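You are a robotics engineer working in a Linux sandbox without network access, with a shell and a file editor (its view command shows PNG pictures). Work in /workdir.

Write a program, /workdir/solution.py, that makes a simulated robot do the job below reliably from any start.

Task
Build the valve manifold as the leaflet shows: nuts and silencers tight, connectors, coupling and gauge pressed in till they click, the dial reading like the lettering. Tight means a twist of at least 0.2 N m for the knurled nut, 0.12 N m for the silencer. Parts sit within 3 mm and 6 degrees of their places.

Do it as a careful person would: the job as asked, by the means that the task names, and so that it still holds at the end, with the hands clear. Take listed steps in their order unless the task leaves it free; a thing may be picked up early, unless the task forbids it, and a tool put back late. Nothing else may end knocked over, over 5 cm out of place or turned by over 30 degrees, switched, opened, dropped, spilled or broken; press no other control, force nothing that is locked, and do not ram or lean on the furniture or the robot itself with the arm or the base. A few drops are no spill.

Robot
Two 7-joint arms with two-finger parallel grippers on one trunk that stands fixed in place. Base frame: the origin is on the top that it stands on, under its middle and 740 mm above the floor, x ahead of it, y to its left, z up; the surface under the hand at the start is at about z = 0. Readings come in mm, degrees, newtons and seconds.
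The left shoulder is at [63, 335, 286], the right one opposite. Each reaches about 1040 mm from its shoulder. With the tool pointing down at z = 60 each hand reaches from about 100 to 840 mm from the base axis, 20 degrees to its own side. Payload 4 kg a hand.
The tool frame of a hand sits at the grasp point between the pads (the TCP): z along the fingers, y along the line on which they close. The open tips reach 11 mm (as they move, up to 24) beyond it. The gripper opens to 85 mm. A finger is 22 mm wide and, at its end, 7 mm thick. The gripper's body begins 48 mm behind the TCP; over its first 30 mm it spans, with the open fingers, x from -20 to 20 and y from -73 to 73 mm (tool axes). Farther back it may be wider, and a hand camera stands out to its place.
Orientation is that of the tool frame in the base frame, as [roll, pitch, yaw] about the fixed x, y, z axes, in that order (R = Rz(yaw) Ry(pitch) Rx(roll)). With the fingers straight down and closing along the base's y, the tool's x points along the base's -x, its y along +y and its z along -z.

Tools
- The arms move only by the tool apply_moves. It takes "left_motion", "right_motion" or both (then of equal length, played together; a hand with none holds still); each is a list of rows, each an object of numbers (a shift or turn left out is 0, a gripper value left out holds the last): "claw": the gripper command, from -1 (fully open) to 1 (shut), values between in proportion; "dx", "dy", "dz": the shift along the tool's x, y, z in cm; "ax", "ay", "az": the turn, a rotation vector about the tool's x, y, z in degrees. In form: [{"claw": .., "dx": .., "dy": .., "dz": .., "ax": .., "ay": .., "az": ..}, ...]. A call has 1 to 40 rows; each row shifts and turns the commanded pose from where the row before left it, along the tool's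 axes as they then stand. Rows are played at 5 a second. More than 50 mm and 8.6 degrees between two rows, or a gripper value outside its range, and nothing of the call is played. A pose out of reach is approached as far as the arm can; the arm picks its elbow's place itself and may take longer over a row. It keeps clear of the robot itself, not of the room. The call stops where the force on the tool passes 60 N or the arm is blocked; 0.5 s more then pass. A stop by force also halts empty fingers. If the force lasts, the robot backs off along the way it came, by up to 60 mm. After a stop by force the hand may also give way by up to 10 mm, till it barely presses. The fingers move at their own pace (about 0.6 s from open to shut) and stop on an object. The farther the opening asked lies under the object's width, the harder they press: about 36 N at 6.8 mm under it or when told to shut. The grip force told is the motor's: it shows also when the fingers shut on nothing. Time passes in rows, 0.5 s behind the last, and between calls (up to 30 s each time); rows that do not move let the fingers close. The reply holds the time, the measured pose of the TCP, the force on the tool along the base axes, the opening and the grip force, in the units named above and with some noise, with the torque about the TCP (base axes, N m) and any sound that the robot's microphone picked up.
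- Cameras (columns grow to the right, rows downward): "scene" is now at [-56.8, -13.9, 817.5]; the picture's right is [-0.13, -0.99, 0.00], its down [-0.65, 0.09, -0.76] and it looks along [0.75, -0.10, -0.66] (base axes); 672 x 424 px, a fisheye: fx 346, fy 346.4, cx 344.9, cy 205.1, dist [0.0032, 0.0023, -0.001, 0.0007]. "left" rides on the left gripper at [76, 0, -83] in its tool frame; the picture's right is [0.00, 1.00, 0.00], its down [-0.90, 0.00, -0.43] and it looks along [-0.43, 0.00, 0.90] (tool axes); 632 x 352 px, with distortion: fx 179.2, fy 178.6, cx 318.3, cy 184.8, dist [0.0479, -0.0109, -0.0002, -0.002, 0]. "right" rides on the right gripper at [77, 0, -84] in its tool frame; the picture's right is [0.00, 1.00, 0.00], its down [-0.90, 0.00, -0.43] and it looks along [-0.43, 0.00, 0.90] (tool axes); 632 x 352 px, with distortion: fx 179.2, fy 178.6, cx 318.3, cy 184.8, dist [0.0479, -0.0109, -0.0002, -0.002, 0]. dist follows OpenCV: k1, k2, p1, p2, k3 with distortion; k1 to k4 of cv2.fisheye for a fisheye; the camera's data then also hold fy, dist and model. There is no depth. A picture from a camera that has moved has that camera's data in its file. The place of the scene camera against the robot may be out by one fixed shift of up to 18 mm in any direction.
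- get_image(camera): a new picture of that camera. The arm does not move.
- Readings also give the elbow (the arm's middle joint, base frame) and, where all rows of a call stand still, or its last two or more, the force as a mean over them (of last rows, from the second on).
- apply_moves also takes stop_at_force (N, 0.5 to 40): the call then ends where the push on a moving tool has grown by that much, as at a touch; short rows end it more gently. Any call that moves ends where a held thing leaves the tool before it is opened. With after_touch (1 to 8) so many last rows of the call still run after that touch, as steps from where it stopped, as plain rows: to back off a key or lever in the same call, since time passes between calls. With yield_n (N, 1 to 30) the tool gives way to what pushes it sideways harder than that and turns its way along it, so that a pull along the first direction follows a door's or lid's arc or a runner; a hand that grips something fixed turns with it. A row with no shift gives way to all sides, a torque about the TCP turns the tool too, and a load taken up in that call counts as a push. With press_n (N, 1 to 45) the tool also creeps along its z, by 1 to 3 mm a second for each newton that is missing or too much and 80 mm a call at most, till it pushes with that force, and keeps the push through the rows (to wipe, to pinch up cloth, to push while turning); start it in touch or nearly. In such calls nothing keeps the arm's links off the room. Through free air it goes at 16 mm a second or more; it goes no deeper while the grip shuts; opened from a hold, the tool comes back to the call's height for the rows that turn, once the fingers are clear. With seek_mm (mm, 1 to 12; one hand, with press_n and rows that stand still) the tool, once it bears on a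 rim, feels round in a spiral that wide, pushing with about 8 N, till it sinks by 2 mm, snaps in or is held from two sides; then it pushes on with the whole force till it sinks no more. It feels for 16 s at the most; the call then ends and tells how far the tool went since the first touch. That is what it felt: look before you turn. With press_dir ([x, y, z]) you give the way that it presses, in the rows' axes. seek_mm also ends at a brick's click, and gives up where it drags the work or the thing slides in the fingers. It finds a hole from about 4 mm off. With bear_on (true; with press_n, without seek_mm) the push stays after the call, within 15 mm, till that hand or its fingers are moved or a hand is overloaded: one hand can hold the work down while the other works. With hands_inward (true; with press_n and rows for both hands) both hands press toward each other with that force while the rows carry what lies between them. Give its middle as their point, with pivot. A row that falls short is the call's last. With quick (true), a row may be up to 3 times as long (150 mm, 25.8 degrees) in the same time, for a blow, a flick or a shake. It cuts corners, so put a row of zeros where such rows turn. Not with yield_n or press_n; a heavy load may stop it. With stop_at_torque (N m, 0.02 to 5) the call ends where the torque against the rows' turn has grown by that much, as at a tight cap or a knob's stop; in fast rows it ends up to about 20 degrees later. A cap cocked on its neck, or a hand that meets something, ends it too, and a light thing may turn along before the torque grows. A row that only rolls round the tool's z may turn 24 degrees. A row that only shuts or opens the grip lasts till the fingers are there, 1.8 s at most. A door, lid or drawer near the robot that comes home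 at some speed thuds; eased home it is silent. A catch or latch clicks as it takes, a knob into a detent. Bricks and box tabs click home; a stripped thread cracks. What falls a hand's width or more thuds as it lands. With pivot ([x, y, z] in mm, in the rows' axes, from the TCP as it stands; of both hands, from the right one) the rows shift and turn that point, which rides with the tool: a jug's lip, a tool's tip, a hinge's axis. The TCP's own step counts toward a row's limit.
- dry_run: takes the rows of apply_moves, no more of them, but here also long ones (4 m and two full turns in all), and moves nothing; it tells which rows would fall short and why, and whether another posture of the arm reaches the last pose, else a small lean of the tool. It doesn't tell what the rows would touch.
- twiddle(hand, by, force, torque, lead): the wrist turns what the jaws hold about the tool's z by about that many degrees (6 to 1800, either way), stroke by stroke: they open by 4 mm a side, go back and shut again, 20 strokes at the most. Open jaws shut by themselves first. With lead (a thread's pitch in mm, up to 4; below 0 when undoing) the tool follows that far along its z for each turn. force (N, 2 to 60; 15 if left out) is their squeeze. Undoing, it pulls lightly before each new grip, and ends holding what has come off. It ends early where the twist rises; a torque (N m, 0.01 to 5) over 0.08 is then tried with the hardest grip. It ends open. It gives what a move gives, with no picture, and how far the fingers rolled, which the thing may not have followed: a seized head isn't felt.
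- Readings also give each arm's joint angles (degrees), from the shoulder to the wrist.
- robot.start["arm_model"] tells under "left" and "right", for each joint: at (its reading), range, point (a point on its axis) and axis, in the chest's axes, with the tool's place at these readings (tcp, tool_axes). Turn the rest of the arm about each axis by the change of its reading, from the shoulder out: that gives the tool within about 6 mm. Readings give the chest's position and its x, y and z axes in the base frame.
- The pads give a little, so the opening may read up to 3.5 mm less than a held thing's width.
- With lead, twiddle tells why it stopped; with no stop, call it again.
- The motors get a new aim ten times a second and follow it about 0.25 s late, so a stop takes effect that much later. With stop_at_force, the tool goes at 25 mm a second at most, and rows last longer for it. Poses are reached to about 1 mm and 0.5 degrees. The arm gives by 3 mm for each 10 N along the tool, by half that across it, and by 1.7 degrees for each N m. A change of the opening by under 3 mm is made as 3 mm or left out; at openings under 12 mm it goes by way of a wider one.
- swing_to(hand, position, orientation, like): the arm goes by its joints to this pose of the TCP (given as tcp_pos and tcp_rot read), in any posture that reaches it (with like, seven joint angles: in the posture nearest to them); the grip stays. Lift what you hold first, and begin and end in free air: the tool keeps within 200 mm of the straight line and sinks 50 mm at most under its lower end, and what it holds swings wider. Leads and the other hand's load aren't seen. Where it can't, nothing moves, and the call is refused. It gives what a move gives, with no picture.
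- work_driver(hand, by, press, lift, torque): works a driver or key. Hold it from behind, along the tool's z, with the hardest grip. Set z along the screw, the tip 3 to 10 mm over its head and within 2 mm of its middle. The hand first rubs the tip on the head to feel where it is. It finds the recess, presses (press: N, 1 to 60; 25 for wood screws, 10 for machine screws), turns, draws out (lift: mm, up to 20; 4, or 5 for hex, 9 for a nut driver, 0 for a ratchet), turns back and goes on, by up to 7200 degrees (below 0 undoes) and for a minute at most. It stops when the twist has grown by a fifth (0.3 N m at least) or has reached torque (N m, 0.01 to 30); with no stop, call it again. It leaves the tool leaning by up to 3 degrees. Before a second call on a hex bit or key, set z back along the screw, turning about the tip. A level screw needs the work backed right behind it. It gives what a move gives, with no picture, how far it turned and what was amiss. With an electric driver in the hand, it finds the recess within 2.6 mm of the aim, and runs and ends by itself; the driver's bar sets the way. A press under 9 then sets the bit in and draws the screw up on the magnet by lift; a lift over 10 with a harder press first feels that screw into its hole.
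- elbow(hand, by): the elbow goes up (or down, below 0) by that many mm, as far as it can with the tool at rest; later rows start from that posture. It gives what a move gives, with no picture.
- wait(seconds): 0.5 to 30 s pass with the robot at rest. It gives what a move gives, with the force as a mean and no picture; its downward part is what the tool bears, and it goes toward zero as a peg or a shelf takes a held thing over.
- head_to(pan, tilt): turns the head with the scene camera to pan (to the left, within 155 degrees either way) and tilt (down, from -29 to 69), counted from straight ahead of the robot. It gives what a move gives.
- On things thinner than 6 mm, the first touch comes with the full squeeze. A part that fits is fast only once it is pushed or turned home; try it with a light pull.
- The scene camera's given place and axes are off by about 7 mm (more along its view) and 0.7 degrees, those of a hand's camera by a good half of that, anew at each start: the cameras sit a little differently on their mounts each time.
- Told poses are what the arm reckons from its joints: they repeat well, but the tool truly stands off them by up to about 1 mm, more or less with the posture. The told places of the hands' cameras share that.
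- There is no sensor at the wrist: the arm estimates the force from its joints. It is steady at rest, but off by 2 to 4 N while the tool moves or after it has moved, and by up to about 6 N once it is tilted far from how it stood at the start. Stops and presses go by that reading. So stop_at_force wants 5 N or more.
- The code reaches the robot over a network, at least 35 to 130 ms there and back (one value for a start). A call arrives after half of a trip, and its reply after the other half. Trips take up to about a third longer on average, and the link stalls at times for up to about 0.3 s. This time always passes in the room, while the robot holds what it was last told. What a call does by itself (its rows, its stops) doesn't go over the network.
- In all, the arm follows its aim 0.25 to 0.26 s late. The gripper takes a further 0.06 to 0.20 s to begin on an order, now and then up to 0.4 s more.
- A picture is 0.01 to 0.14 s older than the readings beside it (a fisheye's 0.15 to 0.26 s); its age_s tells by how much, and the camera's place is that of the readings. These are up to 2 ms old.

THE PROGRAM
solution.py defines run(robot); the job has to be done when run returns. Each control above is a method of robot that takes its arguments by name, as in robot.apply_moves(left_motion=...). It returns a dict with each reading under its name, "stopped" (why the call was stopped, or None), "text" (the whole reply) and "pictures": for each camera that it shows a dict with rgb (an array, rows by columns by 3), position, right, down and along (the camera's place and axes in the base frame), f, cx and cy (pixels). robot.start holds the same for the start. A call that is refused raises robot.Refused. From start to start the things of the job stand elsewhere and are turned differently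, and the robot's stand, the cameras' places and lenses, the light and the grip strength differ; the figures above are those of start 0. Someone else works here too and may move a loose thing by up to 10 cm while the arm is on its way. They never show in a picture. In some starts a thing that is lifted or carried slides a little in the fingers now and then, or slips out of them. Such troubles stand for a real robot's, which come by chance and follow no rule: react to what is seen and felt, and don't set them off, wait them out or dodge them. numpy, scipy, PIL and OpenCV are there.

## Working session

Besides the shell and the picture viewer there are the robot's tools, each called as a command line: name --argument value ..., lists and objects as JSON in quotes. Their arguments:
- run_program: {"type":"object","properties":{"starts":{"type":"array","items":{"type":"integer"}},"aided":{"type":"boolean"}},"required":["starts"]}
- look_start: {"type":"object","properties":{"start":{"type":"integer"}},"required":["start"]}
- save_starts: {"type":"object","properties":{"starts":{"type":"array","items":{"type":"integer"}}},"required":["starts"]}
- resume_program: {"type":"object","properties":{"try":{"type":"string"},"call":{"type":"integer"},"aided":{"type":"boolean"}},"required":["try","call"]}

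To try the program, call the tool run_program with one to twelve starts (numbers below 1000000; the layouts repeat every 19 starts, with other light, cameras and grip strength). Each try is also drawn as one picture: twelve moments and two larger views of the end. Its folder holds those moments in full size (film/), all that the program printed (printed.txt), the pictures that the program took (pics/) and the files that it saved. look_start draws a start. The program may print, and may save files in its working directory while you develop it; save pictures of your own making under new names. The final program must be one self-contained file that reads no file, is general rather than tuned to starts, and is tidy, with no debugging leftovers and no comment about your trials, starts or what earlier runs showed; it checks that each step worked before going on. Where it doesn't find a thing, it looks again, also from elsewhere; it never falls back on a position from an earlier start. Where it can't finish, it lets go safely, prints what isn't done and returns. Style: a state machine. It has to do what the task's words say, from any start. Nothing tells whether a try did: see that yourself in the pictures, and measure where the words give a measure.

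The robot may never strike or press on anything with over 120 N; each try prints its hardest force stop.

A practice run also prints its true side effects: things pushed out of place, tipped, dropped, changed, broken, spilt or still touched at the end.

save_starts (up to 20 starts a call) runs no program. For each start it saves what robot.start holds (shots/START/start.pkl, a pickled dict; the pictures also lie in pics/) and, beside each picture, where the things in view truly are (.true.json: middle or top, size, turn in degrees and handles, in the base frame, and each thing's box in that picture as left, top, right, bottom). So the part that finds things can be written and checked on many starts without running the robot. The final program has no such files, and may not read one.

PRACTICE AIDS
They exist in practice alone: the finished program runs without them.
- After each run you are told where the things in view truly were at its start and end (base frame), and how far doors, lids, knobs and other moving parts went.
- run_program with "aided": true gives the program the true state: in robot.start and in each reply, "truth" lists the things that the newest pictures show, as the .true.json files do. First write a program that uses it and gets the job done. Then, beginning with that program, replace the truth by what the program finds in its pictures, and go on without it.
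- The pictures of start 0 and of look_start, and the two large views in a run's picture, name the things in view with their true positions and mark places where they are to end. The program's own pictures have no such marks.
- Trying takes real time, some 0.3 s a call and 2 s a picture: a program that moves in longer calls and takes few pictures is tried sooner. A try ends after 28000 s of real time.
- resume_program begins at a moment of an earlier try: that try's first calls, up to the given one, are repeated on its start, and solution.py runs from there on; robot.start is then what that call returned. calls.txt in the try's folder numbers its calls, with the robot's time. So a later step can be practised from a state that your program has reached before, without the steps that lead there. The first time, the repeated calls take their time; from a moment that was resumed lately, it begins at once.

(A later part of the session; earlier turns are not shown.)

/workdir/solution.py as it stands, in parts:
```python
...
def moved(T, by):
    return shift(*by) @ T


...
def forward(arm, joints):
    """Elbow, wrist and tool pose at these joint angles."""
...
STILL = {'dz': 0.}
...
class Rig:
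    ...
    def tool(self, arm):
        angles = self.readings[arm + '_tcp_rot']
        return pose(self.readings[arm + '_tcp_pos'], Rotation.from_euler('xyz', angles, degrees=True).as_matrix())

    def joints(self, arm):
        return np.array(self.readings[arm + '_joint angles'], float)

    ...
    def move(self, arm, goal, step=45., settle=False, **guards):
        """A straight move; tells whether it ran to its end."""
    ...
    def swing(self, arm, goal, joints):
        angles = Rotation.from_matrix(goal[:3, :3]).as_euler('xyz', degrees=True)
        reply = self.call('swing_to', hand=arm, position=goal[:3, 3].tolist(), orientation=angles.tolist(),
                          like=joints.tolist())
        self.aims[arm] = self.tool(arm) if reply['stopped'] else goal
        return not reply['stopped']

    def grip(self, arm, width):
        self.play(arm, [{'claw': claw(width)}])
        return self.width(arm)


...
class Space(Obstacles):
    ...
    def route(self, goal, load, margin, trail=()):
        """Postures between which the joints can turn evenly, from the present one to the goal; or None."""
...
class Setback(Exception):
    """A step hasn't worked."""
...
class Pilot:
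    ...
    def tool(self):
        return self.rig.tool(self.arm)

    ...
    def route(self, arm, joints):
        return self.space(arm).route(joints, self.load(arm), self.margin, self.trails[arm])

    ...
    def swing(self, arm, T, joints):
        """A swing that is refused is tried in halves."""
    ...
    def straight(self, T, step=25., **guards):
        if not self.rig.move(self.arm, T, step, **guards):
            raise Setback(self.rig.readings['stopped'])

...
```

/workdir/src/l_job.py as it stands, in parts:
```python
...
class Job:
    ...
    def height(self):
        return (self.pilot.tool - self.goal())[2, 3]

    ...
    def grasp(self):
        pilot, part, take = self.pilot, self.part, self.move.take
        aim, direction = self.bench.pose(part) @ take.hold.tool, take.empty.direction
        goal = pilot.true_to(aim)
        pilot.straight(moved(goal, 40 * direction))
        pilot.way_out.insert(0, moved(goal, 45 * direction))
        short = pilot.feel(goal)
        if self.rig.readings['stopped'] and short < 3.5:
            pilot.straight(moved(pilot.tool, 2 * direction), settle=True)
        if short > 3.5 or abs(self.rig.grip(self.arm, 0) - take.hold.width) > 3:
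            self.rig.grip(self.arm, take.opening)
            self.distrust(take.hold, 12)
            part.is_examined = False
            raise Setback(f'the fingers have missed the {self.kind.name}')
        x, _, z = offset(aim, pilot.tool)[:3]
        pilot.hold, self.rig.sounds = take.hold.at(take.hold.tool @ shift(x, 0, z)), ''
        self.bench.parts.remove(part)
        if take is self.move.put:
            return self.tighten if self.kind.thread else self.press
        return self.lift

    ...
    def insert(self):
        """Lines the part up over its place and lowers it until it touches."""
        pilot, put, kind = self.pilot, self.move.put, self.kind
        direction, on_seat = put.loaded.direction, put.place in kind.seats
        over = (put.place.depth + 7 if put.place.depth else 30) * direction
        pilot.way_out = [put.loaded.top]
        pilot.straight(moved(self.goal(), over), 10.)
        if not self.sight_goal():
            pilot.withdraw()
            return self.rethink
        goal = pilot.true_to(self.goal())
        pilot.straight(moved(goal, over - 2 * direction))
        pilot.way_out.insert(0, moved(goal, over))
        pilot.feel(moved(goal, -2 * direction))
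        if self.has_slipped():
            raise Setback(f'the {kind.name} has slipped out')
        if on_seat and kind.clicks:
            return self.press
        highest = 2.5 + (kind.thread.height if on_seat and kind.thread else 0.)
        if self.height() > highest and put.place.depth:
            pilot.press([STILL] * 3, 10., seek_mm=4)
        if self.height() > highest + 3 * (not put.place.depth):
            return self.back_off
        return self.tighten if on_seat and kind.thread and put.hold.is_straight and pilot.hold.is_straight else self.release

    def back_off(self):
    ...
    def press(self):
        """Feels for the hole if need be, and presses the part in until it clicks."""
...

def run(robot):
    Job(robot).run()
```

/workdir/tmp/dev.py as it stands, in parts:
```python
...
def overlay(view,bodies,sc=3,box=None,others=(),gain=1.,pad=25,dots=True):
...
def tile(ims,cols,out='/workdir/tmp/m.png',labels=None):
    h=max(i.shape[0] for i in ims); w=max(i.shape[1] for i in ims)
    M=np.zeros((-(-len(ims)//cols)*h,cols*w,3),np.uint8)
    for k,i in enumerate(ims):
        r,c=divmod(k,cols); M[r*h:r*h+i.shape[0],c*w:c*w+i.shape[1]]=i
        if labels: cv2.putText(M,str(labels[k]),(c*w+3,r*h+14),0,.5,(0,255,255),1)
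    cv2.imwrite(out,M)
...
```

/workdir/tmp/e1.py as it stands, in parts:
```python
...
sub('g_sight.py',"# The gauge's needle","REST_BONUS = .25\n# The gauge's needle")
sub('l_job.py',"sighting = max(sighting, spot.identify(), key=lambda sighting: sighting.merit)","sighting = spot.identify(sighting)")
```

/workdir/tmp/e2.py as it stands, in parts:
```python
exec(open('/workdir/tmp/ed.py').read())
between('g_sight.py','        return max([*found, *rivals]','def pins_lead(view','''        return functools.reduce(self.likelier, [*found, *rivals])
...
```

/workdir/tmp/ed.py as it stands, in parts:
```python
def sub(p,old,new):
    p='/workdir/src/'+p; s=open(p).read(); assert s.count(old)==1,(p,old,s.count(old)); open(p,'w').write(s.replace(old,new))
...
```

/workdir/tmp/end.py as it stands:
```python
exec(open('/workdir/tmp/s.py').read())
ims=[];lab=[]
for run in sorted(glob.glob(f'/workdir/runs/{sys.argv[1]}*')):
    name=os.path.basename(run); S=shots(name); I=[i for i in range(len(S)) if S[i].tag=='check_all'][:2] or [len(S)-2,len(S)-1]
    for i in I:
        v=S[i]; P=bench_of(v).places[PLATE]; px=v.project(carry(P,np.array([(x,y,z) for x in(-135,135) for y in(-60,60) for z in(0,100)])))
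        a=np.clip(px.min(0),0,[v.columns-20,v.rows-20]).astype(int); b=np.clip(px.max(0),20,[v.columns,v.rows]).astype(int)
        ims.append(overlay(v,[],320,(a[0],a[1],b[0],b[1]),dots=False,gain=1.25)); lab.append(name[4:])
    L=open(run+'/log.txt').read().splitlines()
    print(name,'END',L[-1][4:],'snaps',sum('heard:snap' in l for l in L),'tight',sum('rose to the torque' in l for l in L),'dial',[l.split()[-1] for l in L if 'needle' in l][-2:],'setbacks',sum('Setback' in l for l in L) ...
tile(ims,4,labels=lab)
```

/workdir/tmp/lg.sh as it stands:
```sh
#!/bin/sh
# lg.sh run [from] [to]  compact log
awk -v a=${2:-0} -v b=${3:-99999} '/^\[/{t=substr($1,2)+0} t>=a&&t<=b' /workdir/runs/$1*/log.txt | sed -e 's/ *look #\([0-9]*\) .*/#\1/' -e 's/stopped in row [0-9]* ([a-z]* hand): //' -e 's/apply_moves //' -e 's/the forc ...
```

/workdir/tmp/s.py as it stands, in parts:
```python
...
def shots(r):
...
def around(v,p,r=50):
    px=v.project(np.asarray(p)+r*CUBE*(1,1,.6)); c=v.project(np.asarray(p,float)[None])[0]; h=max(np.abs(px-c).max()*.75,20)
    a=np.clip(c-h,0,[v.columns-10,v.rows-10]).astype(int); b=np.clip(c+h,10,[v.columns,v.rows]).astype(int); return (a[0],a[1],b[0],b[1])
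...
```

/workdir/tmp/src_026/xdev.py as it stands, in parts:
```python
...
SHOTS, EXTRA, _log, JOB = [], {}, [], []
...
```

```bash
cd /workdir && cat > tmp/e3.py <<'E'
exec(open('/workdir/tmp/ed.py').read())
sub('l_job.py',"""        if self.rig.readings['stopped'] and short < 3.5:
            pilot.straight(moved(pilot.tool, 2 * direction), settle=True)
""","""        if short > 3.5 and not self.rig.readings['stopped']:
            pilot.refused.append((self.arm, take.tool))
            raise Setback(f'the arm does not get to the {self.kind.name}')
        if short < 3.5 and self.rig.readings['stopped']:
            pilot.straight(moved(pilot.tool, 2 * direction), settle=True)
""")
sub('l_job.py',"""        if self.height() > highest and put.place.depth:
            pilot.press([STILL] * 3, 10., seek_mm=4)
        if self.height() > highest + 3 * (not put.place.depth):
            return self.back_off
        return self.tighten if on_seat and kind.thread and put.hold.is_straight and pilot.hold.is_straight else self.release
""","""        if put.place.depth and self.height() > highest:
            pilot.press([STILL] * 3, 10., seek_mm=4)
            if self.height() > highest:
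                return self.back_off
        self.part.is_examined = self.height() < highest + 3
        is_straight = put.hold.is_straight and pilot.hold.is_straight
        return self.tighten if on_seat and kind.thread and is_straight else self.release
""")
s=open('/workdir/src/xdev.py').read()
s=s.replace("def run(robot):\n    JOB","""DROPPED, DICE = collections.Counter(), np.random.default_rng()
_carry = Job.carry
@functools.wraps(_carry)
def _dropping(self):
    if globals().get('DROPS') and self.attempts == 0 and DROPPED[self.kind] < 1 and DICE.random() < DROPS * (2.5 if len(self.kind.seats) == 1 else 1):
        DROPPED[self.kind] += 1; p = self.pilot; share = DICE.choice([0, 0, .15, .3, .8])
        stations = p.route(self.arm, self.move.put.loaded.joints)
        if share and stations:
            q = self.rig.joints(self.arm) * (1 - share) + stations[0] * share; p.swing(self.arm, forward(self.arm, q)[2], q)
        self.rig.grip(self.arm, p.hold.width + 12); self.rig.grip(self.arm, 0)
        raise Setback(f'INJECTED drop of {self.kind.name} at {p.tool[:3, 3]}')
    return _carry(self)
Job.carry = _dropping
def run(robot):
    JOB""")
open('/workdir/src/xdev.py','w').write(s)
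E
python tmp/e3.py; cat src/h_bench.py; ./build.sh 4500 && echo "DROPS = .45" >> solution.py && python -c "import solution"
```

```text
# ---------------------------------------------------------------------------
# What is known of the bench
# ---------------------------------------------------------------------------

GOOD_MATCH, FAIR_MATCH = .72, .45
NAMES = {PLATE: 'manifold plate', VALVE_TRAY: 'tray of valve parts', FITTING_TRAY: 'tray of fittings',
         LEAFLET: 'leaflet'}
APRONS = {fixture: Shape([block(x, y, (-1, 0), 'wood')], spacing=50) for fixture, x, y in (
    (PLATE, (-155, 155), (-80, 80)), (LEAFLET, (-250, 250), (-40, 0)),
    (VALVE_TRAY, (-102, 102), (-142, 142)), (FITTING_TRAY, (-102, 102), (-142, 142)))}


class Part:
    """A part in a pocket or on a seat, with its pose on that fixture; or a loose one, with its pose in the room."""

    def __init__(self, kind, place=None, local=None):
        self.kind, self.place, self.local = kind, place, local
        self.is_examined, self.is_fast, self.is_home = place is not None, False, False
        self.turned, self.seatings, self.faith = 0., 0, 15.

    @property
    def base(self):
        return self.place and self.place.base


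class Bench:
    def __init__(self):
        self.places, self.parts, self.last_seen = {}, [], None

    def pose(self, thing):
        """The pose of a part or a place in the room."""
        return thing.local if thing.base is None else self.places[thing.base] @ thing.local

    def bodies(self, *but):
        """Every known thing as (shape, pose), but for some parts, or some fixtures with what is on them."""
        parts = [p for p in self.parts if p not in but and p.base in (None, *self.places)
                 and (p.base is None or p.base not in but)]
        return ([(shape, T) for shape, T in self.places.items() if shape not in but]
                + [(part.kind.shape, self.pose(part)) for part in parts])

    def add(self, part, T, place=None):
        part.place = place
        self.parts.append(part)
        self.correct(part, T)

    def correct(self, part, T):
        part.local = T if part.base is None else inverse(self.places[part.base]) @ T

    def lose(self, part):
        self.last_seen = carry(self.pose(part), part.kind.shape.middle)
        self.parts.remove(part)

    def missing(self):
        """A kind for each part whose place isn't known."""
        return [kind for kind in KINDS for _ in kind.seats[sum(part.kind is kind for part in self.parts):]]

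    def open_seats(self, kind):
        return [seat for seat in kind.seats if not any(part.place is seat and part.is_home for part in self.parts)]

    def is_free(self, place):
        return all(part.place is not place for part in self.parts)

    def outfit(self, fixture):
        """A fixture and the parts on it, as bodies in its own frame."""
        return [(fixture, HERE)] + [(part.kind.shape, part.local) for part in self.parts if part.base is fixture]

    def refit(self, fixture, views):
        """Corrects a fixture's place by some millimetres; tells how well its edges match."""
        fit = Fit(joined(self.outfit(fixture), 3.5), self.places[fixture], on_level(3, 1.5))
        self.places[fixture] = refine([fit], views, self.bodies(fixture), (5, 4, 3, 2, 1.5, 1.5))[0].pose
        return fit.match

    def seek_fixture(self, fixture, views, poses, half, step):
        """Finds a fixture within a half width of the poses; tells how well its edges match."""
        others, outfit = self.bodies(fixture), self.outfit(fixture)
        setting = joined(outfit + [(APRONS[fixture], HERE)], max(fixture.spacing, 7))
        backdrops = [Backdrop(view, others, table='any', telling=('red', 'blue')) for view in views]
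        shape, fits = joined(outfit, max(fixture.spacing / 2, 3.5)), []
        for T in best_poses(backdrops, setting, poses, half, step)[:2] + poses * (len(poses) == 1):
            fits += refine([Fit(shape, T, on_level(20, 6))], views, others, (10, 8, 6, 4, 3, 2, 2))
        fit = max(fits, key=lambda fit: fit.match)
        if fixture is not LEAFLET and any(gap(T, poses[0])[1] > 170 for T in poses):
            turned_round, = refine([Fit(shape, fit.pose @ turn(2, 180), on_level(5, 2))], views, others, (3, 2, 2))
            fit = max(fit, turned_round, key=lambda fit: fit.match)
        self.places[fixture] = fit.pose
        return fit.match

    def calibrate(self, views):
        """Corrects a hand camera's mount and the plate's place from pictures of the plate; gives those that agree."""
        shape, others = joined(self.outfit(PLATE), 3.5), self.bodies(PLATE)
        for half, depths in ((44, (0, -16, 16)), (8, [0])):
            start, sightings = self.places[PLATE], {}
            for view in views:
                self.seek_fixture(PLATE, [view], [start], half, 4)
                T, self.places[PLATE] = self.places[PLATE], start
                fits = [Fit(shape, moved(T, depth * unit(T[:3, 3] - view.eye)), anyhow(12, 1.5)) for depth in depths]
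                fit = max((refine([fit], [view], others, (9, 7, 5, 4, 3, 2, 2, 1.5))[0] for fit in fits),
                          key=lambda fit: fit.match)
                if fit.match > GOOD_MATCH:
                    sightings[view] = fit.pose
            if len(sightings) < 2:
                return []
            fit = Fit(shape, start, on_level(10, 3))
            fit_mount(list(sightings), fit, list(sightings.values()), others)
            self.places[PLATE] = fit.pose
        return [view for view in sightings
                if refine([Fit(shape, fit.pose, on_level(.1, .1))], [view], others, [1.5])[0].match > GOOD_MATCH]

    def adjust(self, views):
        """Corrects a hand camera's mount along with the places of all the fixtures that the pictures show well."""
        fits = {f: Fit(joined(self.outfit(f), 3.5), self.places[f], on_level(3, 1)) for f in WORK}
        fits = {f: fit for f, fit in fits.items() if refine([fit], views, self.bodies(f))[0].match > .6}
        refine(list(fits.values()), views, self.bodies(*fits), (3, 3, 2, 2, 1.5, 1.5), [views[0].camera])
        self.places.update({f: fit.pose for f, fit in fits.items()})

    def seek_wall(self, views):
        """Finds the wall where the table ends behind the leaflet."""
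        backdrops = [Backdrop(view, self.bodies(WALL), table='any') for view in views]
        x, y = np.meshgrid(np.arange(-500, 1100, 10.), np.arange(150, 450, 4.))
        lines = []
        for angle in range(-12, 13):
            T = self.places[LEAFLET] @ turn(2, angle)
            points, steps = carry(T, np.stack([x, y, 0 * x], -1)), 0
            for backdrop in backdrops:
                seen = backdrop.evidence('wood', points) != 0
                wood = sample(shades(backdrop.view), backdrop.view.project(points)) @ vec(1, 0, .25)
                steps += np.where(seen[:-4] & seen[4:], np.clip(wood[:-4] - wood[4:], -.3, .3), 0).sum(1)
            lines.append((steps.max(), angle, T @ shift(y=y[steps.argmax() + 2, 0])))
        self.places[WALL] = max(lines)[2]
2790 solution.py
```

run_program --starts '[101,96,97,99]' --aided true

```text
start 101: the program ran to its end; ended at 3817 s after 1981 calls; force stops 0; side effects: none; picture: runs/027_start101/film.png
truly, at the start (base frame, mm): valve manifold middle [480.0, 303.0, 49.0], turned 93.0 degrees; seal plate middle [619.0, 602.0, 31.0], turned -129.0 degrees; valve body middle [678.0, 555.0, 37.0], turned -129.0 degrees; solenoid coil middle [754.0, 494.0, 38.0], turned -129.0 degrees; seal plate middle [581.0, 554.0, 31.0], turned -129.0 degrees; valve body middle [640.0, 508.0, 37.0], turned -129.0 degrees; solenoid coil middle [716.0, 447.0, 38.0], turned -129.0 degrees; seal plate middle [543.0, 507.0, 31.0], turned -129.0 degrees; valve body middle [602.0, 460.0, 37.0], turned -129.0 degrees; solenoid coil middle [678.0, 399.0, 38.0], turned -129.0 degrees; knurled nut middle [200.0, 169.0, 29.0], turned 135.0 degrees; coil connector middle [247.0, 122.0, 31.0], turned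 -135.0 degrees; knurled nut middle [157.0, 126.0, 29.0], turned 135.0 degrees; coil connector middle [385.0, 47.0, 12.0], turned 164.0 degrees; knurled nut middle [114.0, 83.0, 29.0], turned 135.0 degrees; coil connector middle [128.0, -25.0, 19.0], turned 108.0 degrees
truly, at the end (base frame, mm): valve manifold middle [473.0, 306.0, 49.0], turned 96.0 degrees; valve body middle [456.0, 304.0, 46.0], turned 95.0 degrees; solenoid coil middle [471.0, 248.0, 70.0], turned 96.0 degrees; valve body middle [462.0, 247.0, 46.0], turned 97.0 degrees; solenoid coil middle [460.0, 363.0, 70.0], turned 96.0 degrees; valve body middle [450.0, 362.0, 46.0], turned 96.0 degrees; solenoid coil middle [465.0, 305.0, 70.0], turned 95.0 degrees; knurled nut middle [445.0, 361.0, 92.0], turned -159.0 degrees; coil connector middle [499.0, 251.0, 76.0], turned 96.0 degrees; knurled nut middle [451.0, 304.0, 92.0], turned 148.0 degrees; coil connector middle [493.0, 308.0, 76.0], turned 95.0 degrees; knurled nut middle [456.0, 246.0, 92.0], turned -115.0 degrees; coil connector middle [488.0, 366.0, 76.0], turned 96.0 degrees; silencer middle [432.0, 413.0, 42.0], turned -169.0 degrees; silencer middle [454.0, 192.0, 42.0], turned 174.0 degrees; air coupling middle [492.0, 413.0, 34.0], turned -98.0 degrees
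t526 Setback in carry: INJECTED drop of seal plate at [612.1 548.7 146.7]
t653 Setback in grasp: the fingers have missed the seal plate
t897 Setback in carry: INJECTED drop of valve body at [589.1 424.3 149.5]
t1282 Setback in grasp: the fingers have missed the valve body
t1945 Setback in carry: stopped (left hand): the held thing left the tool; the commanded pose is now the measured one
t2107 Setback in carry: INJECTED drop of coil at [686.6 393.4 151.2]
t2206 Setback in lift: stopped in row 10 (left hand): the held thing left the tool; the commanded pose is now the measured one
t2530 Setback in carry: INJECTED drop of knurled nut at [204.1 123.3 150.9]
t3265 Setback in carry: INJECTED drop of connector at [300.1 256.1 147.6]
t3443 Setback in carry: INJECTED drop of gauge at [262.5 -57.4 248.1]
t3628 Setback in carry: INJECTED drop of coupling at [381.8 -34.8 173.6]

start 96: the program ran to its end; ended at 3556 s after 1913 calls; force stops 0; side effects: none; picture: runs/027_start96/film.png
truly, at the start (base frame, mm): valve manifold middle [204.0, -4.0, 49.0], turned -91.0 degrees; seal plate middle [189.0, 361.0, 31.0], turned -102.0 degrees; valve body middle [262.0, 346.0, 37.0], turned -102.0 degrees; solenoid coil middle [358.0, 326.0, 38.0], turned -102.0 degrees; seal plate middle [177.0, 301.0, 31.0], turned -102.0 degrees; valve body middle [250.0, 286.0, 37.0], turned -102.0 degrees; solenoid coil middle [346.0, 266.0, 38.0], turned -102.0 degrees; seal plate middle [164.0, 242.0, 31.0], turned -102.0 degrees; valve body middle [237.0, 226.0, 37.0], turned -102.0 degrees; solenoid coil middle [333.0, 206.0, 38.0], turned -102.0 degrees; knurled nut middle [172.0, -289.0, 29.0], turned -180.0 degrees; coil connector middle [238.0, -289.0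, 31.0], turned -90.0 degrees; knurled nut middle [172.0, -350.0, 29.0], turned -180.0 degrees; coil connector middle [238.0, -350.0, 31.0], turned -90.0 degrees; knurled nut middle [172.0, -411.0, 29.0], turned -180.0 degrees; coil connector middle [238.0, -411.0, 31.0], turned -90.0 degrees
truly, at the end (base frame, mm): valve manifold middle [203.0, -4.0, 49.0], turned -91.0 degrees; valve body middle [220.0, -4.0, 46.0], turned -91.0 degrees; solenoid coil middle [211.0, -3.0, 70.0], turned -91.0 degrees; valve body middle [221.0, 54.0, 46.0], turned -92.0 degrees; solenoid coil middle [209.0, -62.0, 70.0], turned -91.0 degrees; solenoid coil middle [212.0, 54.0, 70.0], turned -91.0 degrees; knurled nut middle [226.0, 54.0, 92.0], turned 15.0 degrees; coil connector middle [181.0, -62.0, 76.0], turned -91.0 degrees; knurled nut middle [225.0, -4.0, 92.0], turned 85.0 degrees; coil connector middle [182.0, -3.0, 76.0], turned -91.0 degrees; knurled nut middle [224.0, -62.0, 92.0], turned 58.0 degrees; coil connector middle [184.0, 55.0, 76.0], turned -91.0 degrees; silencer middle [235.0, 107.0, 42.0], turned -9.0 degrees; silencer middle [231.0, -115.0, 42.0], turned 139.0 degrees; air coupling middle [171.0, -108.0, 34.0], turned -46.0 degrees; pressure gauge middle [175.0, 102.0, 34.0], turned -91.0 degrees
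t212 Setback in carry: INJECTED drop of silencer at [ 240.4 -144.   151.4]
t278 Setback in lift: stopped in row 4 (left hand): the held thing left the tool; the commanded pose is now the measured one
t428 Setback in lift: stopped in row 9 (left hand): the held thing left the tool; the commanded pose is now the measured one
t868 Setback in carry: INJECTED drop of seal plate at [192.2 215.9 147.4]
t1058 Setback in carry: INJECTED drop of valve body at [281.6 229.3 161.4]
t1180 Setback in carry: INJECTED drop of coil at [345.7 203.4 149. ]
t1371 Setback in carry: INJECTED drop of knurled nut at [ 169.6 -351.5  149.2]
t2753 Setback in carry: INJECTED drop of connector at [208.4 -77.4 164.6]
t3192 Setback in carry: INJECTED drop of gauge at [ 459.5 -321.5  155.4]
t3352 Setback in carry: INJECTED drop of coupling at [ 397.3 -160.6  163.1]

start 97: the program ran to its end; ended at 3251 s after 1629 calls; force stops 0; side effects: none; picture: runs/027_start97/film.png
truly, at the start (base frame, mm): valve manifold middle [317.0, 76.0, 49.0], turned -24.0 degrees; seal plate middle [221.0, 394.0, 31.0], turned -81.0 degrees; valve body middle [295.0, 405.0, 37.0], turned -81.0 degrees; solenoid coil middle [392.0, 420.0, 38.0], turned -81.0 degrees; seal plate middle [230.0, 333.0, 31.0], turned -81.0 degrees; valve body middle [304.0, 345.0, 37.0], turned -81.0 degrees; solenoid coil middle [401.0, 360.0, 38.0], turned -81.0 degrees; seal plate middle [239.0, 273.0, 31.0], turned -81.0 degrees; valve body middle [313.0, 285.0, 37.0], turned -81.0 degrees; solenoid coil middle [410.0, 299.0, 38.0], turned -81.0 degrees; knurled nut middle [222.0, -239.0, 29.0], turned 180.0 degrees; coil connector middle [321.0, -185.0, 12.0], turned 16.0 degrees; knurled nut middle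 [222.0, -300.0, 29.0], turned 180.0 degrees; coil connector middle [288.0, -300.0, 31.0], turned -90.0 degrees; knurled nut middle [222.0, -361.0, 29.0], turned 180.0 degrees; coil connector middle [288.0, -361.0, 31.0], turned -90.0 degrees
truly, at the end (base frame, mm): valve manifold middle [310.0, 66.0, 49.0], turned -26.0 degrees; seal plate middle [320.0, 86.0, 30.0], turned 154.0 degrees; valve body middle [295.0, 405.0, 37.0], turned -81.0 degrees; solenoid coil middle [392.0, 420.0, 38.0], turned -81.0 degrees; seal plate middle [372.0, 60.0, 30.0], turned -25.0 degrees; valve body middle [266.0, 107.0, 47.0], turned -27.0 degrees; solenoid coil middle [401.0, 360.0, 38.0], turned -81.0 degrees; seal plate middle [268.0, 111.0, 30.0], turned 155.0 degrees; valve body middle [117.0, 180.0, 11.0], turned 120.0 degrees; solenoid coil middle [410.0, 299.0, 38.0], turned -81.0 degrees; knurled nut middle [222.0, -239.0, 29.0], turned 180.0 degrees; coil connector middle [321.0, -185.0, 12.0], turned 16.0 degrees; knurled nut middle [222.0, -300.0, 29.0], turned 180.0 degrees; coil connector middle [288.0, -300.0, 31.0], turned -90.0 degrees; knurled nut middle [222.0, -361.0, 29.0], turned 180.0 degrees; coil connector middle [288.0, -361.0, 31.0], turned -90.0 degrees
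t199 Setback in approach: it found no way there; nothing moved
t233 Setback in carry: INJECTED drop of silencer at [ 142.5 -258.2  151.8]
t272 Setback in lift: stopped in row 6 (left hand): the held thing left the tool; the commanded pose is now the measured one
t851 Setback in carry: INJECTED drop of seal plate at [244.3 378.  151. ]
t1148 Setback in carry: INJECTED drop of valve body at [333.1 135.  150.3]
t1869 Setback in grasp: the fingers have missed the valve body
t3251 Not done: 2 x valve body
t3251 Not done: 3 x coil
t3251 Not done: 3 x knurled nut
t3251 Not done: 3 x connector
t3251 Not done: 1 x gauge
t3251 Not done: 1 x coupling

start 99: the program ran to its end; ended at 2870 s after 1422 calls; force stops 0; side effects: none; picture: runs/027_start99/film.png
truly, at the start (base frame, mm): valve manifold middle [428.0, 308.0, 49.0], turned 5.0 degrees; seal plate middle [629.0, 613.0, 31.0], turned -137.0 degrees; valve body middle [680.0, 558.0, 37.0], turned -137.0 degrees; solenoid coil middle [747.0, 486.0, 38.0], turned -137.0 degrees; seal plate middle [584.0, 571.0, 31.0], turned -137.0 degrees; valve body middle [636.0, 516.0, 37.0], turned -137.0 degrees; solenoid coil middle [702.0, 444.0, 38.0], turned -137.0 degrees; seal plate middle [540.0, 529.0, 31.0], turned -137.0 degrees; valve body middle [591.0, 474.0, 37.0], turned -137.0 degrees; solenoid coil middle [658.0, 403.0, 38.0], turned -137.0 degrees; knurled nut middle [199.0, 157.0, 29.0], turned 138.0 degrees; coil connector middle [247.0, 113.0, 31.0], turned -132.0 degrees; knurled nut middle [158.0, 112.0, 29.0], turned 138.0 degrees; coil connector middle [374.0, 65.0, 12.0], turned 110.0 degrees; knurled nut middle [117.0, 67.0, 29.0], turned 138.0 degrees; coil connector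 middle [165.0, 22.0, 31.0], turned -132.0 degrees
truly, at the end (base frame, mm): valve manifold middle [428.0, 309.0, 49.0], turned 5.0 degrees; valve body middle [427.0, 326.0, 46.0], turned 5.0 degrees; solenoid coil middle [427.0, 316.0, 70.0], turned 5.0 degrees; valve body middle [485.0, 331.0, 46.0], turned 5.0 degrees; solenoid coil middle [486.0, 321.0, 70.0], turned 5.0 degrees; valve body middle [369.0, 321.0, 46.0], turned 5.0 degrees; solenoid coil middle [370.0, 311.0, 70.0], turned 5.0 degrees; knurled nut middle [369.0, 326.0, 92.0], turned 160.0 degrees; coil connector middle [487.0, 293.0, 76.0], turned 5.0 degrees; knurled nut middle [484.0, 336.0, 92.0], turned 137.0 degrees; coil connector middle [430.0, 288.0, 76.0], turned 5.0 degrees; knurled nut middle [426.0, 331.0, 92.0], turned -131.0 degrees; coil connector middle [372.0, 283.0, 76.0], turned 5.0 degrees; silencer middle [536.0, 348.0, 42.0], turned -143.0 degrees; silencer middle [315.0, 330.0, 42.0], turned -145.0 degrees; pressure gauge middle [326.0, 270.0, 34.0], turned 5.0 degrees
t396 Setback in carry: INJECTED drop of silencer at [332.8 283.1 157.9]
t647 Setback in carry: INJECTED drop of seal plate at [584.6 571.  144.1]
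t941 Setback in carry: INJECTED drop of valve body at [592.6 444.9 152.8]
t1090 Setback in carry: INJECTED drop of coil at [620.6 372.1 154.2]
t1510 Setback in carry: INJECTED drop of knurled nut at [346.9 259.4 160.1]
t2180 Setback in carry: INJECTED drop of connector at [367.   69.7 171. ]
t2435 Setback in carry: INJECTED drop of gauge at [345.7  69.8 167.9]
t2719 Setback in carry: INJECTED drop of coupling at [170.6 189.1 148. ]
```

```bash
cd /workdir && python tmp/end.py 027
```

```text
027_start101 END 3816.7 snaps 5 tight 5 dial ['0.0', '0.0'] setbacks 11 backoff 19 rethink 31 search 9 flip 0 thud 7
027_start96 END 3556.1 snaps 5 tight 5 dial ['1.0', '-1.0'] setbacks 10 backoff 1 rethink 27 search 13 flip 0 thud 6
027_start97 END 3251.1 snaps 0 tight 2 dial [] setbacks 6 backoff 41 rethink 50 search 7 flip 0 thud 2
027_start99 END 2870.3 snaps 5 tight 5 dial ['0.0', '-1.0'] setbacks 8 backoff 4 rethink 5 search 8 flip 0 thud 8
```

```bash
cd /workdir && W=330 tmp/lg.sh 027_start97 840 1560 | grep -v '^\[[0-9]*s \(grasp\|rethink\|back_off\|recover\)$' | sed 's/TRUE/T/; s/| faith[0-9]*//g' | head -90
```

```text
[844s lift| c407 {} z151.1 w43.9 heard:thud | grip 0.0|!! Setback in carry: INJECTED drop of seal plate at [244.3 378. 151. ]
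[851s search|#71|#72| identify seal plate c2.8 m0.95 M5.13 p[235.4 374.2 26. ] yaw-77.7 tilt180.0| add seal plate p[235.4 374.2 26. ] yaw-77.7 tilt180.0 loose
[863s examine|#73|#74| identify seal plate c2.8 m0.97 M5.16 p[235.2 375.1 25.2] yaw102.3 tilt10.6| add seal plate p[235.2 375.1 25.2] yaw102.3 tilt10.6 loose
[876s choose| PLAN left c62 w32 seat | lean30v sl0 op14 at[239. 274. 29.] | lean30v sl0 op14 at[381. 72. 32.] cpu5
[876s approach|#75| part c2.7 m0.86 [-0.1 0.1 0 0. 0 -0.1]|#76| part c2.6 m0.88 [0.1 0.1 0 0. 0. 0. ]
[888s grasp| feel short-0.2 miss[-0.5 -0.2] | grip 31.9
[898s carry|#77| hold [-2.4 0 -5. -0.5 0.1 0.1] T[-0.7 -2.8 -4.5] tilt 3/1
[902s let_go| c441 z25.8 w31.9 stop:force | feel short25.8 miss[0.4 1.1] h-22.7
[915s search|#78|#79| refit plate m0.88 d[1.3 0 -0.1]| identify seal plate c2.7 m0.98 M4.89 p[216.2 -71.2 4. ] yaw-24.7 tilt180.0| add seal plate p[216.2 -71.2 4. ] yaw-24.7 tilt180.0 loose
[928s examine|#80|#81| identify seal plate c2.8 m0.97 M4.88 p[215.7 -71. 4. ] yaw155.4 tilt180.0| add seal plate p[215.7 -71. 4. ] yaw155.4 tilt180.0 loose
[940s choose| PLAN left c56 w42 seat | lean0^ sl0 op14 at[216. -71. 0] | lean0^ sl0 op14 at[276. 120. 28.] cpu5
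[940s approach|#82| part c2.8 m0.96 [0.2 0.4 0 0. 0. 0.4]|#83| part c2.3 m0.96 [-0.4 0 0. 0. 0 -0.4]
[959s grasp| feel short0.1 miss[0. 0] | grip 42.0
[968s carry|#84| hold [1. -0.5 0.3 0.1 1.1 0 ] T[-0.4 -1.7 1.3] tilt 0/1
[978s insert|#85| hold [0.3 0. 0.1 -0.1 0.4 0 ] T[-0.1 -1. 1.1] tilt 1/0| c478 z104.5 w42.0 stop:force | feel short56.1 miss[-0.5 0.2] h53.7| c479 {'press_n': 10.0, 'seek_mm': 4} z50.4 w42.0 | pressed h-0.4 off[0.3 1.2]
[1007s release| add seal plate p[275.4 120.7 28. ] yaw-24.6 tilt0.0 placed|#86
[1012s verify| standing seal plate c1.6 m0.95 [0.5 0.1 0. 0.2 -0.4 1.1]| -> HOME
[1012s choose| PLAN left c65 w42 seat | lean30v sl0 op14 at[231. 334. 29.] | lean30v sl0 op14 at[381. 73. 32.] cpu3
[1012s approach|#87| part c2.3 m0.93 [0.1 0.1 0 0. 0 -0.5]|#88| part c2.2 m0.94 [0.1 0. 0 0. 0 0.3]
[1021s grasp| feel short-0.2 miss[0. 0.3] | grip 42.0
[1031s carry|#89| hold [-0.6 0. -0.2 0.7 0.1 -0.1] T[-0.5 -1.1 1.5] tilt 7/1
[1035s insert|#90| hold [-0.2 0.4 -0.1 0.1 -0.3 0. ] T[-0.2 -0.7 1.9] tilt 6/0| feel short2.7 miss[-0.9 -0.7] h0.7
[1042s release| add seal plate p[381.8 72.7 28. ] yaw-25.0 tilt0.0 placed|#91
[1048s verify| standing seal plate c2.4 m1.00 [0 0.1 -0.8 0.1 0 0.7]| -> HOME
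[1048s choose| PLAN right c78 w42 seat | lean11v sl0 op14 at[235. 375. 25.] | lean0^ sl0 op14 at[329. 97. 28.] cpu1
[1048s approach|#92| part c2.8 m0.99 [-0.7 -0.3 0.4 -0.1 -0.4 -0.3]|#93| part c2.7 m1.00 [-0.5 0.1 1.2 -0.2 -1.6 0. ]
[1068s grasp| feel short0.3 miss[0.1 -0.1] | grip 42.0
[1078s carry|#94| hold [-0.3 -0.6 -3.1 0.6 0.4 0 ] T[0.5 0 -3. ] tilt 2/1| refit plate m0.90 d[0.3 -2.2 0. ]
[1092s carry|#95| hold [0.2 -0.3 0. 0.1 0.4 0. ] T[1.3 0.2 -2.7] tilt 2/1
[1094s insert|#96| hold [-0.1 -0.3 0 0.2 0.5 0. ] T[1.1 0 -3.3] tilt 2/1| c537 z66.1 w42.0 stop:force | feel short17.0 miss[-1.6 -0.2] h14.8| c538 {'press_n': 10.0, 'seek_mm': 4} z51.9 w42.0 stop:it sank and bears again, or is held fro | pressed h0.6 off[-1.7 0.4]
[1110s release| add seal plate p[328.7 95.4 28. ] yaw-25.0 tilt0.0 placed|#97
[1114s verify| standing seal plate c1.6 m0.96 [0. 0.6 -0.6 0 0.1 -0.1]| -> HOME
[1114s choose| PLAN right c27 w52 seat | lean0^ sl0 op14 at[319. 286. 22.] | lean0^ sl0 op14 at[329. 95. 32.] cpu11
[1114s approach|#98| refit parts m0.95 d[1.4 0.1 0. ]| part c2.0 m0.95 [0.5 -0.3 0 0 0 0.2]|#99| part c1.9 m0.95 [0 -0.1 0 0 0 -0.1]
[1133s grasp| feel short-0.2 miss[0.3 -0.5] | grip 52.0
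[1138s lift| grip 0.0|!! Setback in carry: INJECTED drop of valve body at [333.1 135. 150.3]
[1148s search|#100|#101| identify valve body c1.6 m0.75 M2.41 p[407.9 189.1 0 ] yaw73.8 tilt0.0| add valve body p[407.9 189.1 0 ] yaw73.8 tilt0.0 loose
[1160s examine|#102|#103| identify valve body c1.4 m0.88 M2.37 p[404.3 188.6 3.8] yaw77.0 tilt9.4| add valve body p[404.3 188.6 3.8] yaw77.0 tilt9.4 loose
[1174s choose| PLAN right c35 w32 seat | lean21v sl1 op14 at[404. 189. 4.] | lean30v sl0 op14 at[276. 120. 32.] cpu16
[1174s approach|#104| part c2.0 m0.96 [0.3 -0.7 -0.7 1.1 -0.6 -0.7]|#105| part c2.1 m0.89 [0.3 -0.2 -0.2 0.9 -0.9 -0.2]
[1198s grasp| feel short-0.9 miss[0.1 -0.6] | grip 31.9
[1207s carry|#106| hold [-0.7 0.6 -0.3 -0.3 0.3 0.1] T[0.6 2.9 -6.6] tilt 179/1
[1214s insert|#107| hold [0.1 0.6 0. -0.1 0. 0.1] T[-0.1 2.9 -5.8] tilt 179/0| c595 z111.1 w31.9 stop:force | feel short53.7 miss[-0.2 -1. ] h51.6| c596 {'press_n': 10.0, 'seek_mm': 4} z74.6 w31.9 stop:it sank and bears again, or is held fro | pressed h15.1 off[-0.8 -2.5]
[1230s carry|#108| hold [-0.3 -0.3 -0.1 0.1 0. -0.1] T[0.1 3.7 -6.1] tilt 179/0
[1232s insert|#109| hold [0.2 0.1 0.1 0.2 -0.1 0 ] T[0. 2.8 -5.9] tilt 179/0| c607 z123.3 w31.9 stop:force | feel short66.0 miss[0.4 0.1] h63.8| c608 {'press_n': 10.0, 'seek_mm': 4} z74.6 w31.9 stop:it sank and bears again, or is held fro | pressed h15.1 off[-0.9 -2. ]
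[1248s carry|#110| hold [-0.2 0. -0.1 -0.1 0. 0 ] T[0.3 2.9 -6.5] tilt 179/0
[1250s insert|#111| hold [-0.1 0 0 0.1 0. 0. ] T[0.1 2.9 -5.9] tilt 179/0| c619 z111.2 w31.9 stop:force | feel short53.8 miss[0.1 -1. ] h51.8| c620 {'press_n': 10.0, 'seek_mm': 4} z74.7 w31.9 stop:it sank and bears again, or is held fro | pressed h15.3 off[-1.3 -2.6]
[1266s carry|#112| hold [0.6 0.5 0.2 0.4 -0.1 0. ] T[1.3 2. -5.7] tilt 179/0
[1271s insert|#113| hold [-0.3 0. -0.1 -0.1 0 0. ] T[2.1 2.8 -6.5] tilt 179/0| c632 z33.6 w31.9 stop:force | feel short8.1 miss[0.5 -0.1] h6.0
[1278s release| add valve body p[124.3 182.5 0. ] yaw-60.0 tilt0.0 loose|#114
[1282s examine|#115|#116| identify valve body c1.6 m0.84 M2.47 p[127.4 181.9 3.1] yaw-59.2 tilt9.7| add valve body p[127.4 181.9 3.1] yaw-59.2 tilt9.7 loose
[1293s choose| PLAN right c35 w52 seat | lean15^ sl0 op14 at[310. 345. 22.] | lean15^ sl0 op14 at[276. 120. 32.] cpu20
[1293s approach|#117| part c2.1 m0.93 [-0.1 -0.3 0 0 0. 0.5]|#118| part c1.5 m0.96 [0.2 -0.1 0 0 0 0. ]
[1321s grasp| feel short-1.1 miss[-0.3 0. ] | grip 52.0
[1330s carry|#119| hold [-0.1 -0.4 -0.1 -1.1 0.2 0.1] T[-0.9 0.9 0.6] tilt 0/1
[1336s insert|#120| hold [0.4 0.4 0.1 -0.1 0.2 0.1] T[-1.5 0.8 0.3] tilt 1/0| feel short2.4 miss[0.1 0.6] h0.5
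[1343s release| add valve body p[276.2 119.7 32.1] yaw-25.0 tilt0.0 placed|#121
[1347s verify| standing valve body c1.7 m0.91 [0 0.1 -0.8 0 -0.1 -0.4]| -> HOME
[1347s choose| PLAN right c38 w32 seat | lean20v sl1 op14 at[127. 182. 3.] | lean30v sl0 op14 at[329. 95. 32.] cpu18
[1347s approach|#122| part c1.0 m0.94 [-0.2 -0.5 -0.7 1.5 0.3 -0.1]|#123| part c0.8 m0.90 [-0.1 -0.4 0.5 -0.6 0.3 -0.1]
[1378s grasp| feel short-0.5 miss[-0.7 0.3] | grip 31.9
[1388s carry|#124| hold [-1.1 0.9 -0.6 0.3 0.9 0. ] T[0.3 2.3 -6.4] tilt 178/1
[1391s insert|#125| hold [0.5 -0.1 0.1 0.4 0.4 0. ] T[-0.1 2.1 -6.1] tilt 179/0| c692 z111.3 w31.9 stop:force | feel short54.3 miss[-0.2 -0.5] h51.8| c693 {'press_n': 10.0, 'seek_mm': 4} z74.8 w31.9 stop:it sank and bears again, or is held fro | pressed h15.3 off[-1.1 -1.7]
[1407s carry|#126| hold [-0.5 0.1 -0.1 -0.3 -0.3 0. ] T[0.3 2.6 -6.6] tilt 180/0
[1409s insert|#127| hold [0.4 -0.1 0.1 0.3 0.3 0. ] T[0. 2.2 -6.7] tilt 179/0| c704 z109.6 w31.9 stop:force | feel short52.1 miss[0. -1.] h50.1| c705 {'press_n': 10.0, 'seek_mm': 4} z74.9 w31.9 stop:it sank and bears again, or is held fro | pressed h15.4 off[-0.8 -1.5]
[1425s carry|#128| hold [-0.5 0.3 -0.1 -0.1 -0.3 0. ] T[0.5 2.5 -6.4] tilt 179/0
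[1427s insert|#129| hold [0.2 -0.3 0 0.2 0.3 0 ] T[0.5 2.3 -6.8] tilt 179/0| c716 z74.9 w31.9 stop:force | feel short17.5 miss[-0.2 -1.2] h15.6| c717 {'press_n': 10.0, 'seek_mm': 4} z74.9 w31.9 stop:it sank and bears again, or is held fro | pressed h15.6 off[-1.4 -1.2]
[1451s carry|#130| hold [0.1 0.4 0. -0.4 0 0. ] T[1.6 1.7 -6. ] tilt 179/1
[1457s insert|#131| hold [-0.1 0.4 0 -0.1 0. 0. ] T[1.8 2.4 -6.3] tilt 180/0| c729 z33.9 w31.9 stop:force | feel short7.7 miss[0.1 -0.6] h6.9
[1464s release| add valve body p[124.3 182.5 0. ] yaw-60.0 tilt0.0 loose|#132
[1468s examine|#133|#134| identify valve body c1.7 m0.83 M2.47 p[126.7 181.4 2.9] yaw-60.4 tilt10.0| add valve body p[126.7 181.4 2.9] yaw-60.4 tilt10.0 loose
[1479s choose| PLAN right c40 w32 seat | lean21v sl4 op14 at[127. 181. 3.] | lean30v sl0 op14 at[329. 95. 32.] cpu14
[1479s approach|#135| part c1.1 m0.93 [-0.5 -0.8 0. 0.9 0.9 0 ]|#136| part c1.1 m0.87 [-0.6 0.1 0. 1. 1.7 -0.1]
[1505s grasp| feel short-0.3 miss[0.5 -0.4] | grip 31.9
[1514s carry|#137| hold [-1.4 0.8 -0.4 0.1 -0.2 0. ] T[0. 2.8 -6. ] tilt 179/0
[1518s insert|#138| hold [-0.1 0.1 0 -0.1 -0.1 0. ] T[0.4 2.3 -6.8] tilt 179/0| c762 z111.3 w31.9 stop:force | feel short53.3 miss[-0.1 -0.8] h51.5| c763 {'press_n': 10.0, 'seek_mm': 4} z75.2 w31.9 stop:it sank and bears again, or is held fro | pressed h15.4 off[-1.3 -1.5]
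[1534s carry|#139| hold [-0.1 -0.1 -0.1 0. 0.1 0. ] T[0.2 2.4 -6. ] tilt 179/0
[1536s insert|#140| hold [0 0.3 0 -0.1 0 0. ] T[-0.1 2.2 -6.1] tilt 179/0| c774 z75.3 w31.9 stop:force | feel short17.7 miss[-0.2 -1.2] h15.6| c775 {'press_n': 10.0, 'seek_mm': 4} z75.2 w31.9 stop:it sank and bears again, or is held fro | pressed h15.5 off[-1.3 -2. ]
[1556s carry|#141| hold [0.2 -0.1 0.1 0.1 0 0. ] T[0.2 3. -6.6] tilt 179/0
[1558s insert|#142| hold [-0.2 0. -0.1 -0.1 0.1 0 ] T[0.2 3. -6.5] tilt 179/0| c786 z111.1 w31.9 stop:force | feel short53.7 miss[0 -0.8] h51.4| c787 {'press_n': 10.0, 'seek_mm': 4} z75.2 w31.9 stop:it sank and bears again, or is held fro | pressed h15.5 off[-0.6 -1.3]
```

```bash
cd /workdir && grep -A400 '^\[1148s' runs/027_start97/log.txt | grep -o 'faith[-0-9]*.*\|look #[0-9]*' | head -40 | tr '\n' ' '; cat > tmp/v97.py <<'E'
exec(open('/workdir/tmp/s.py').read())
S=shots('027_start97'); ims=[];lab=[]
for i,p in ((102,(405,189,12)),(103,(405,189,12)),(104,(405,189,12)),(105,(405,189,12)),(106,None),(115,(125,182,12)),(116,(125,182,12)),(123,(125,182,12)),(98,(319,286,33)),(99,(319,286,33)),(118,(310,345,33)),(119,None)):
    v=S[i]
    if p is None: p=v.tools[v.camera][:3,3]
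    ims.append(overlay(v,[],320,around(v,p,40),dots=False,gain=1.5)); lab.append(f'{i} {v.tag}')
tile(ims,4,labels=lab)
E
python tmp/v97.py
```

```text
look #100 look #101 look #102 look #103 faith48 faith77 look #104 faith112 look #105 faith136 look #106 faith185 look #107 faith232 look #108 faith281 look #109 faith326 look #110 faith372 look #111 faith421 look #112 faith467 look #113 faith518 look #114 look #115 look #116 faith50 faith64 look #117 faith39 look #118 faith73 look #119 faith125 look #120 faith186 look #121 
```

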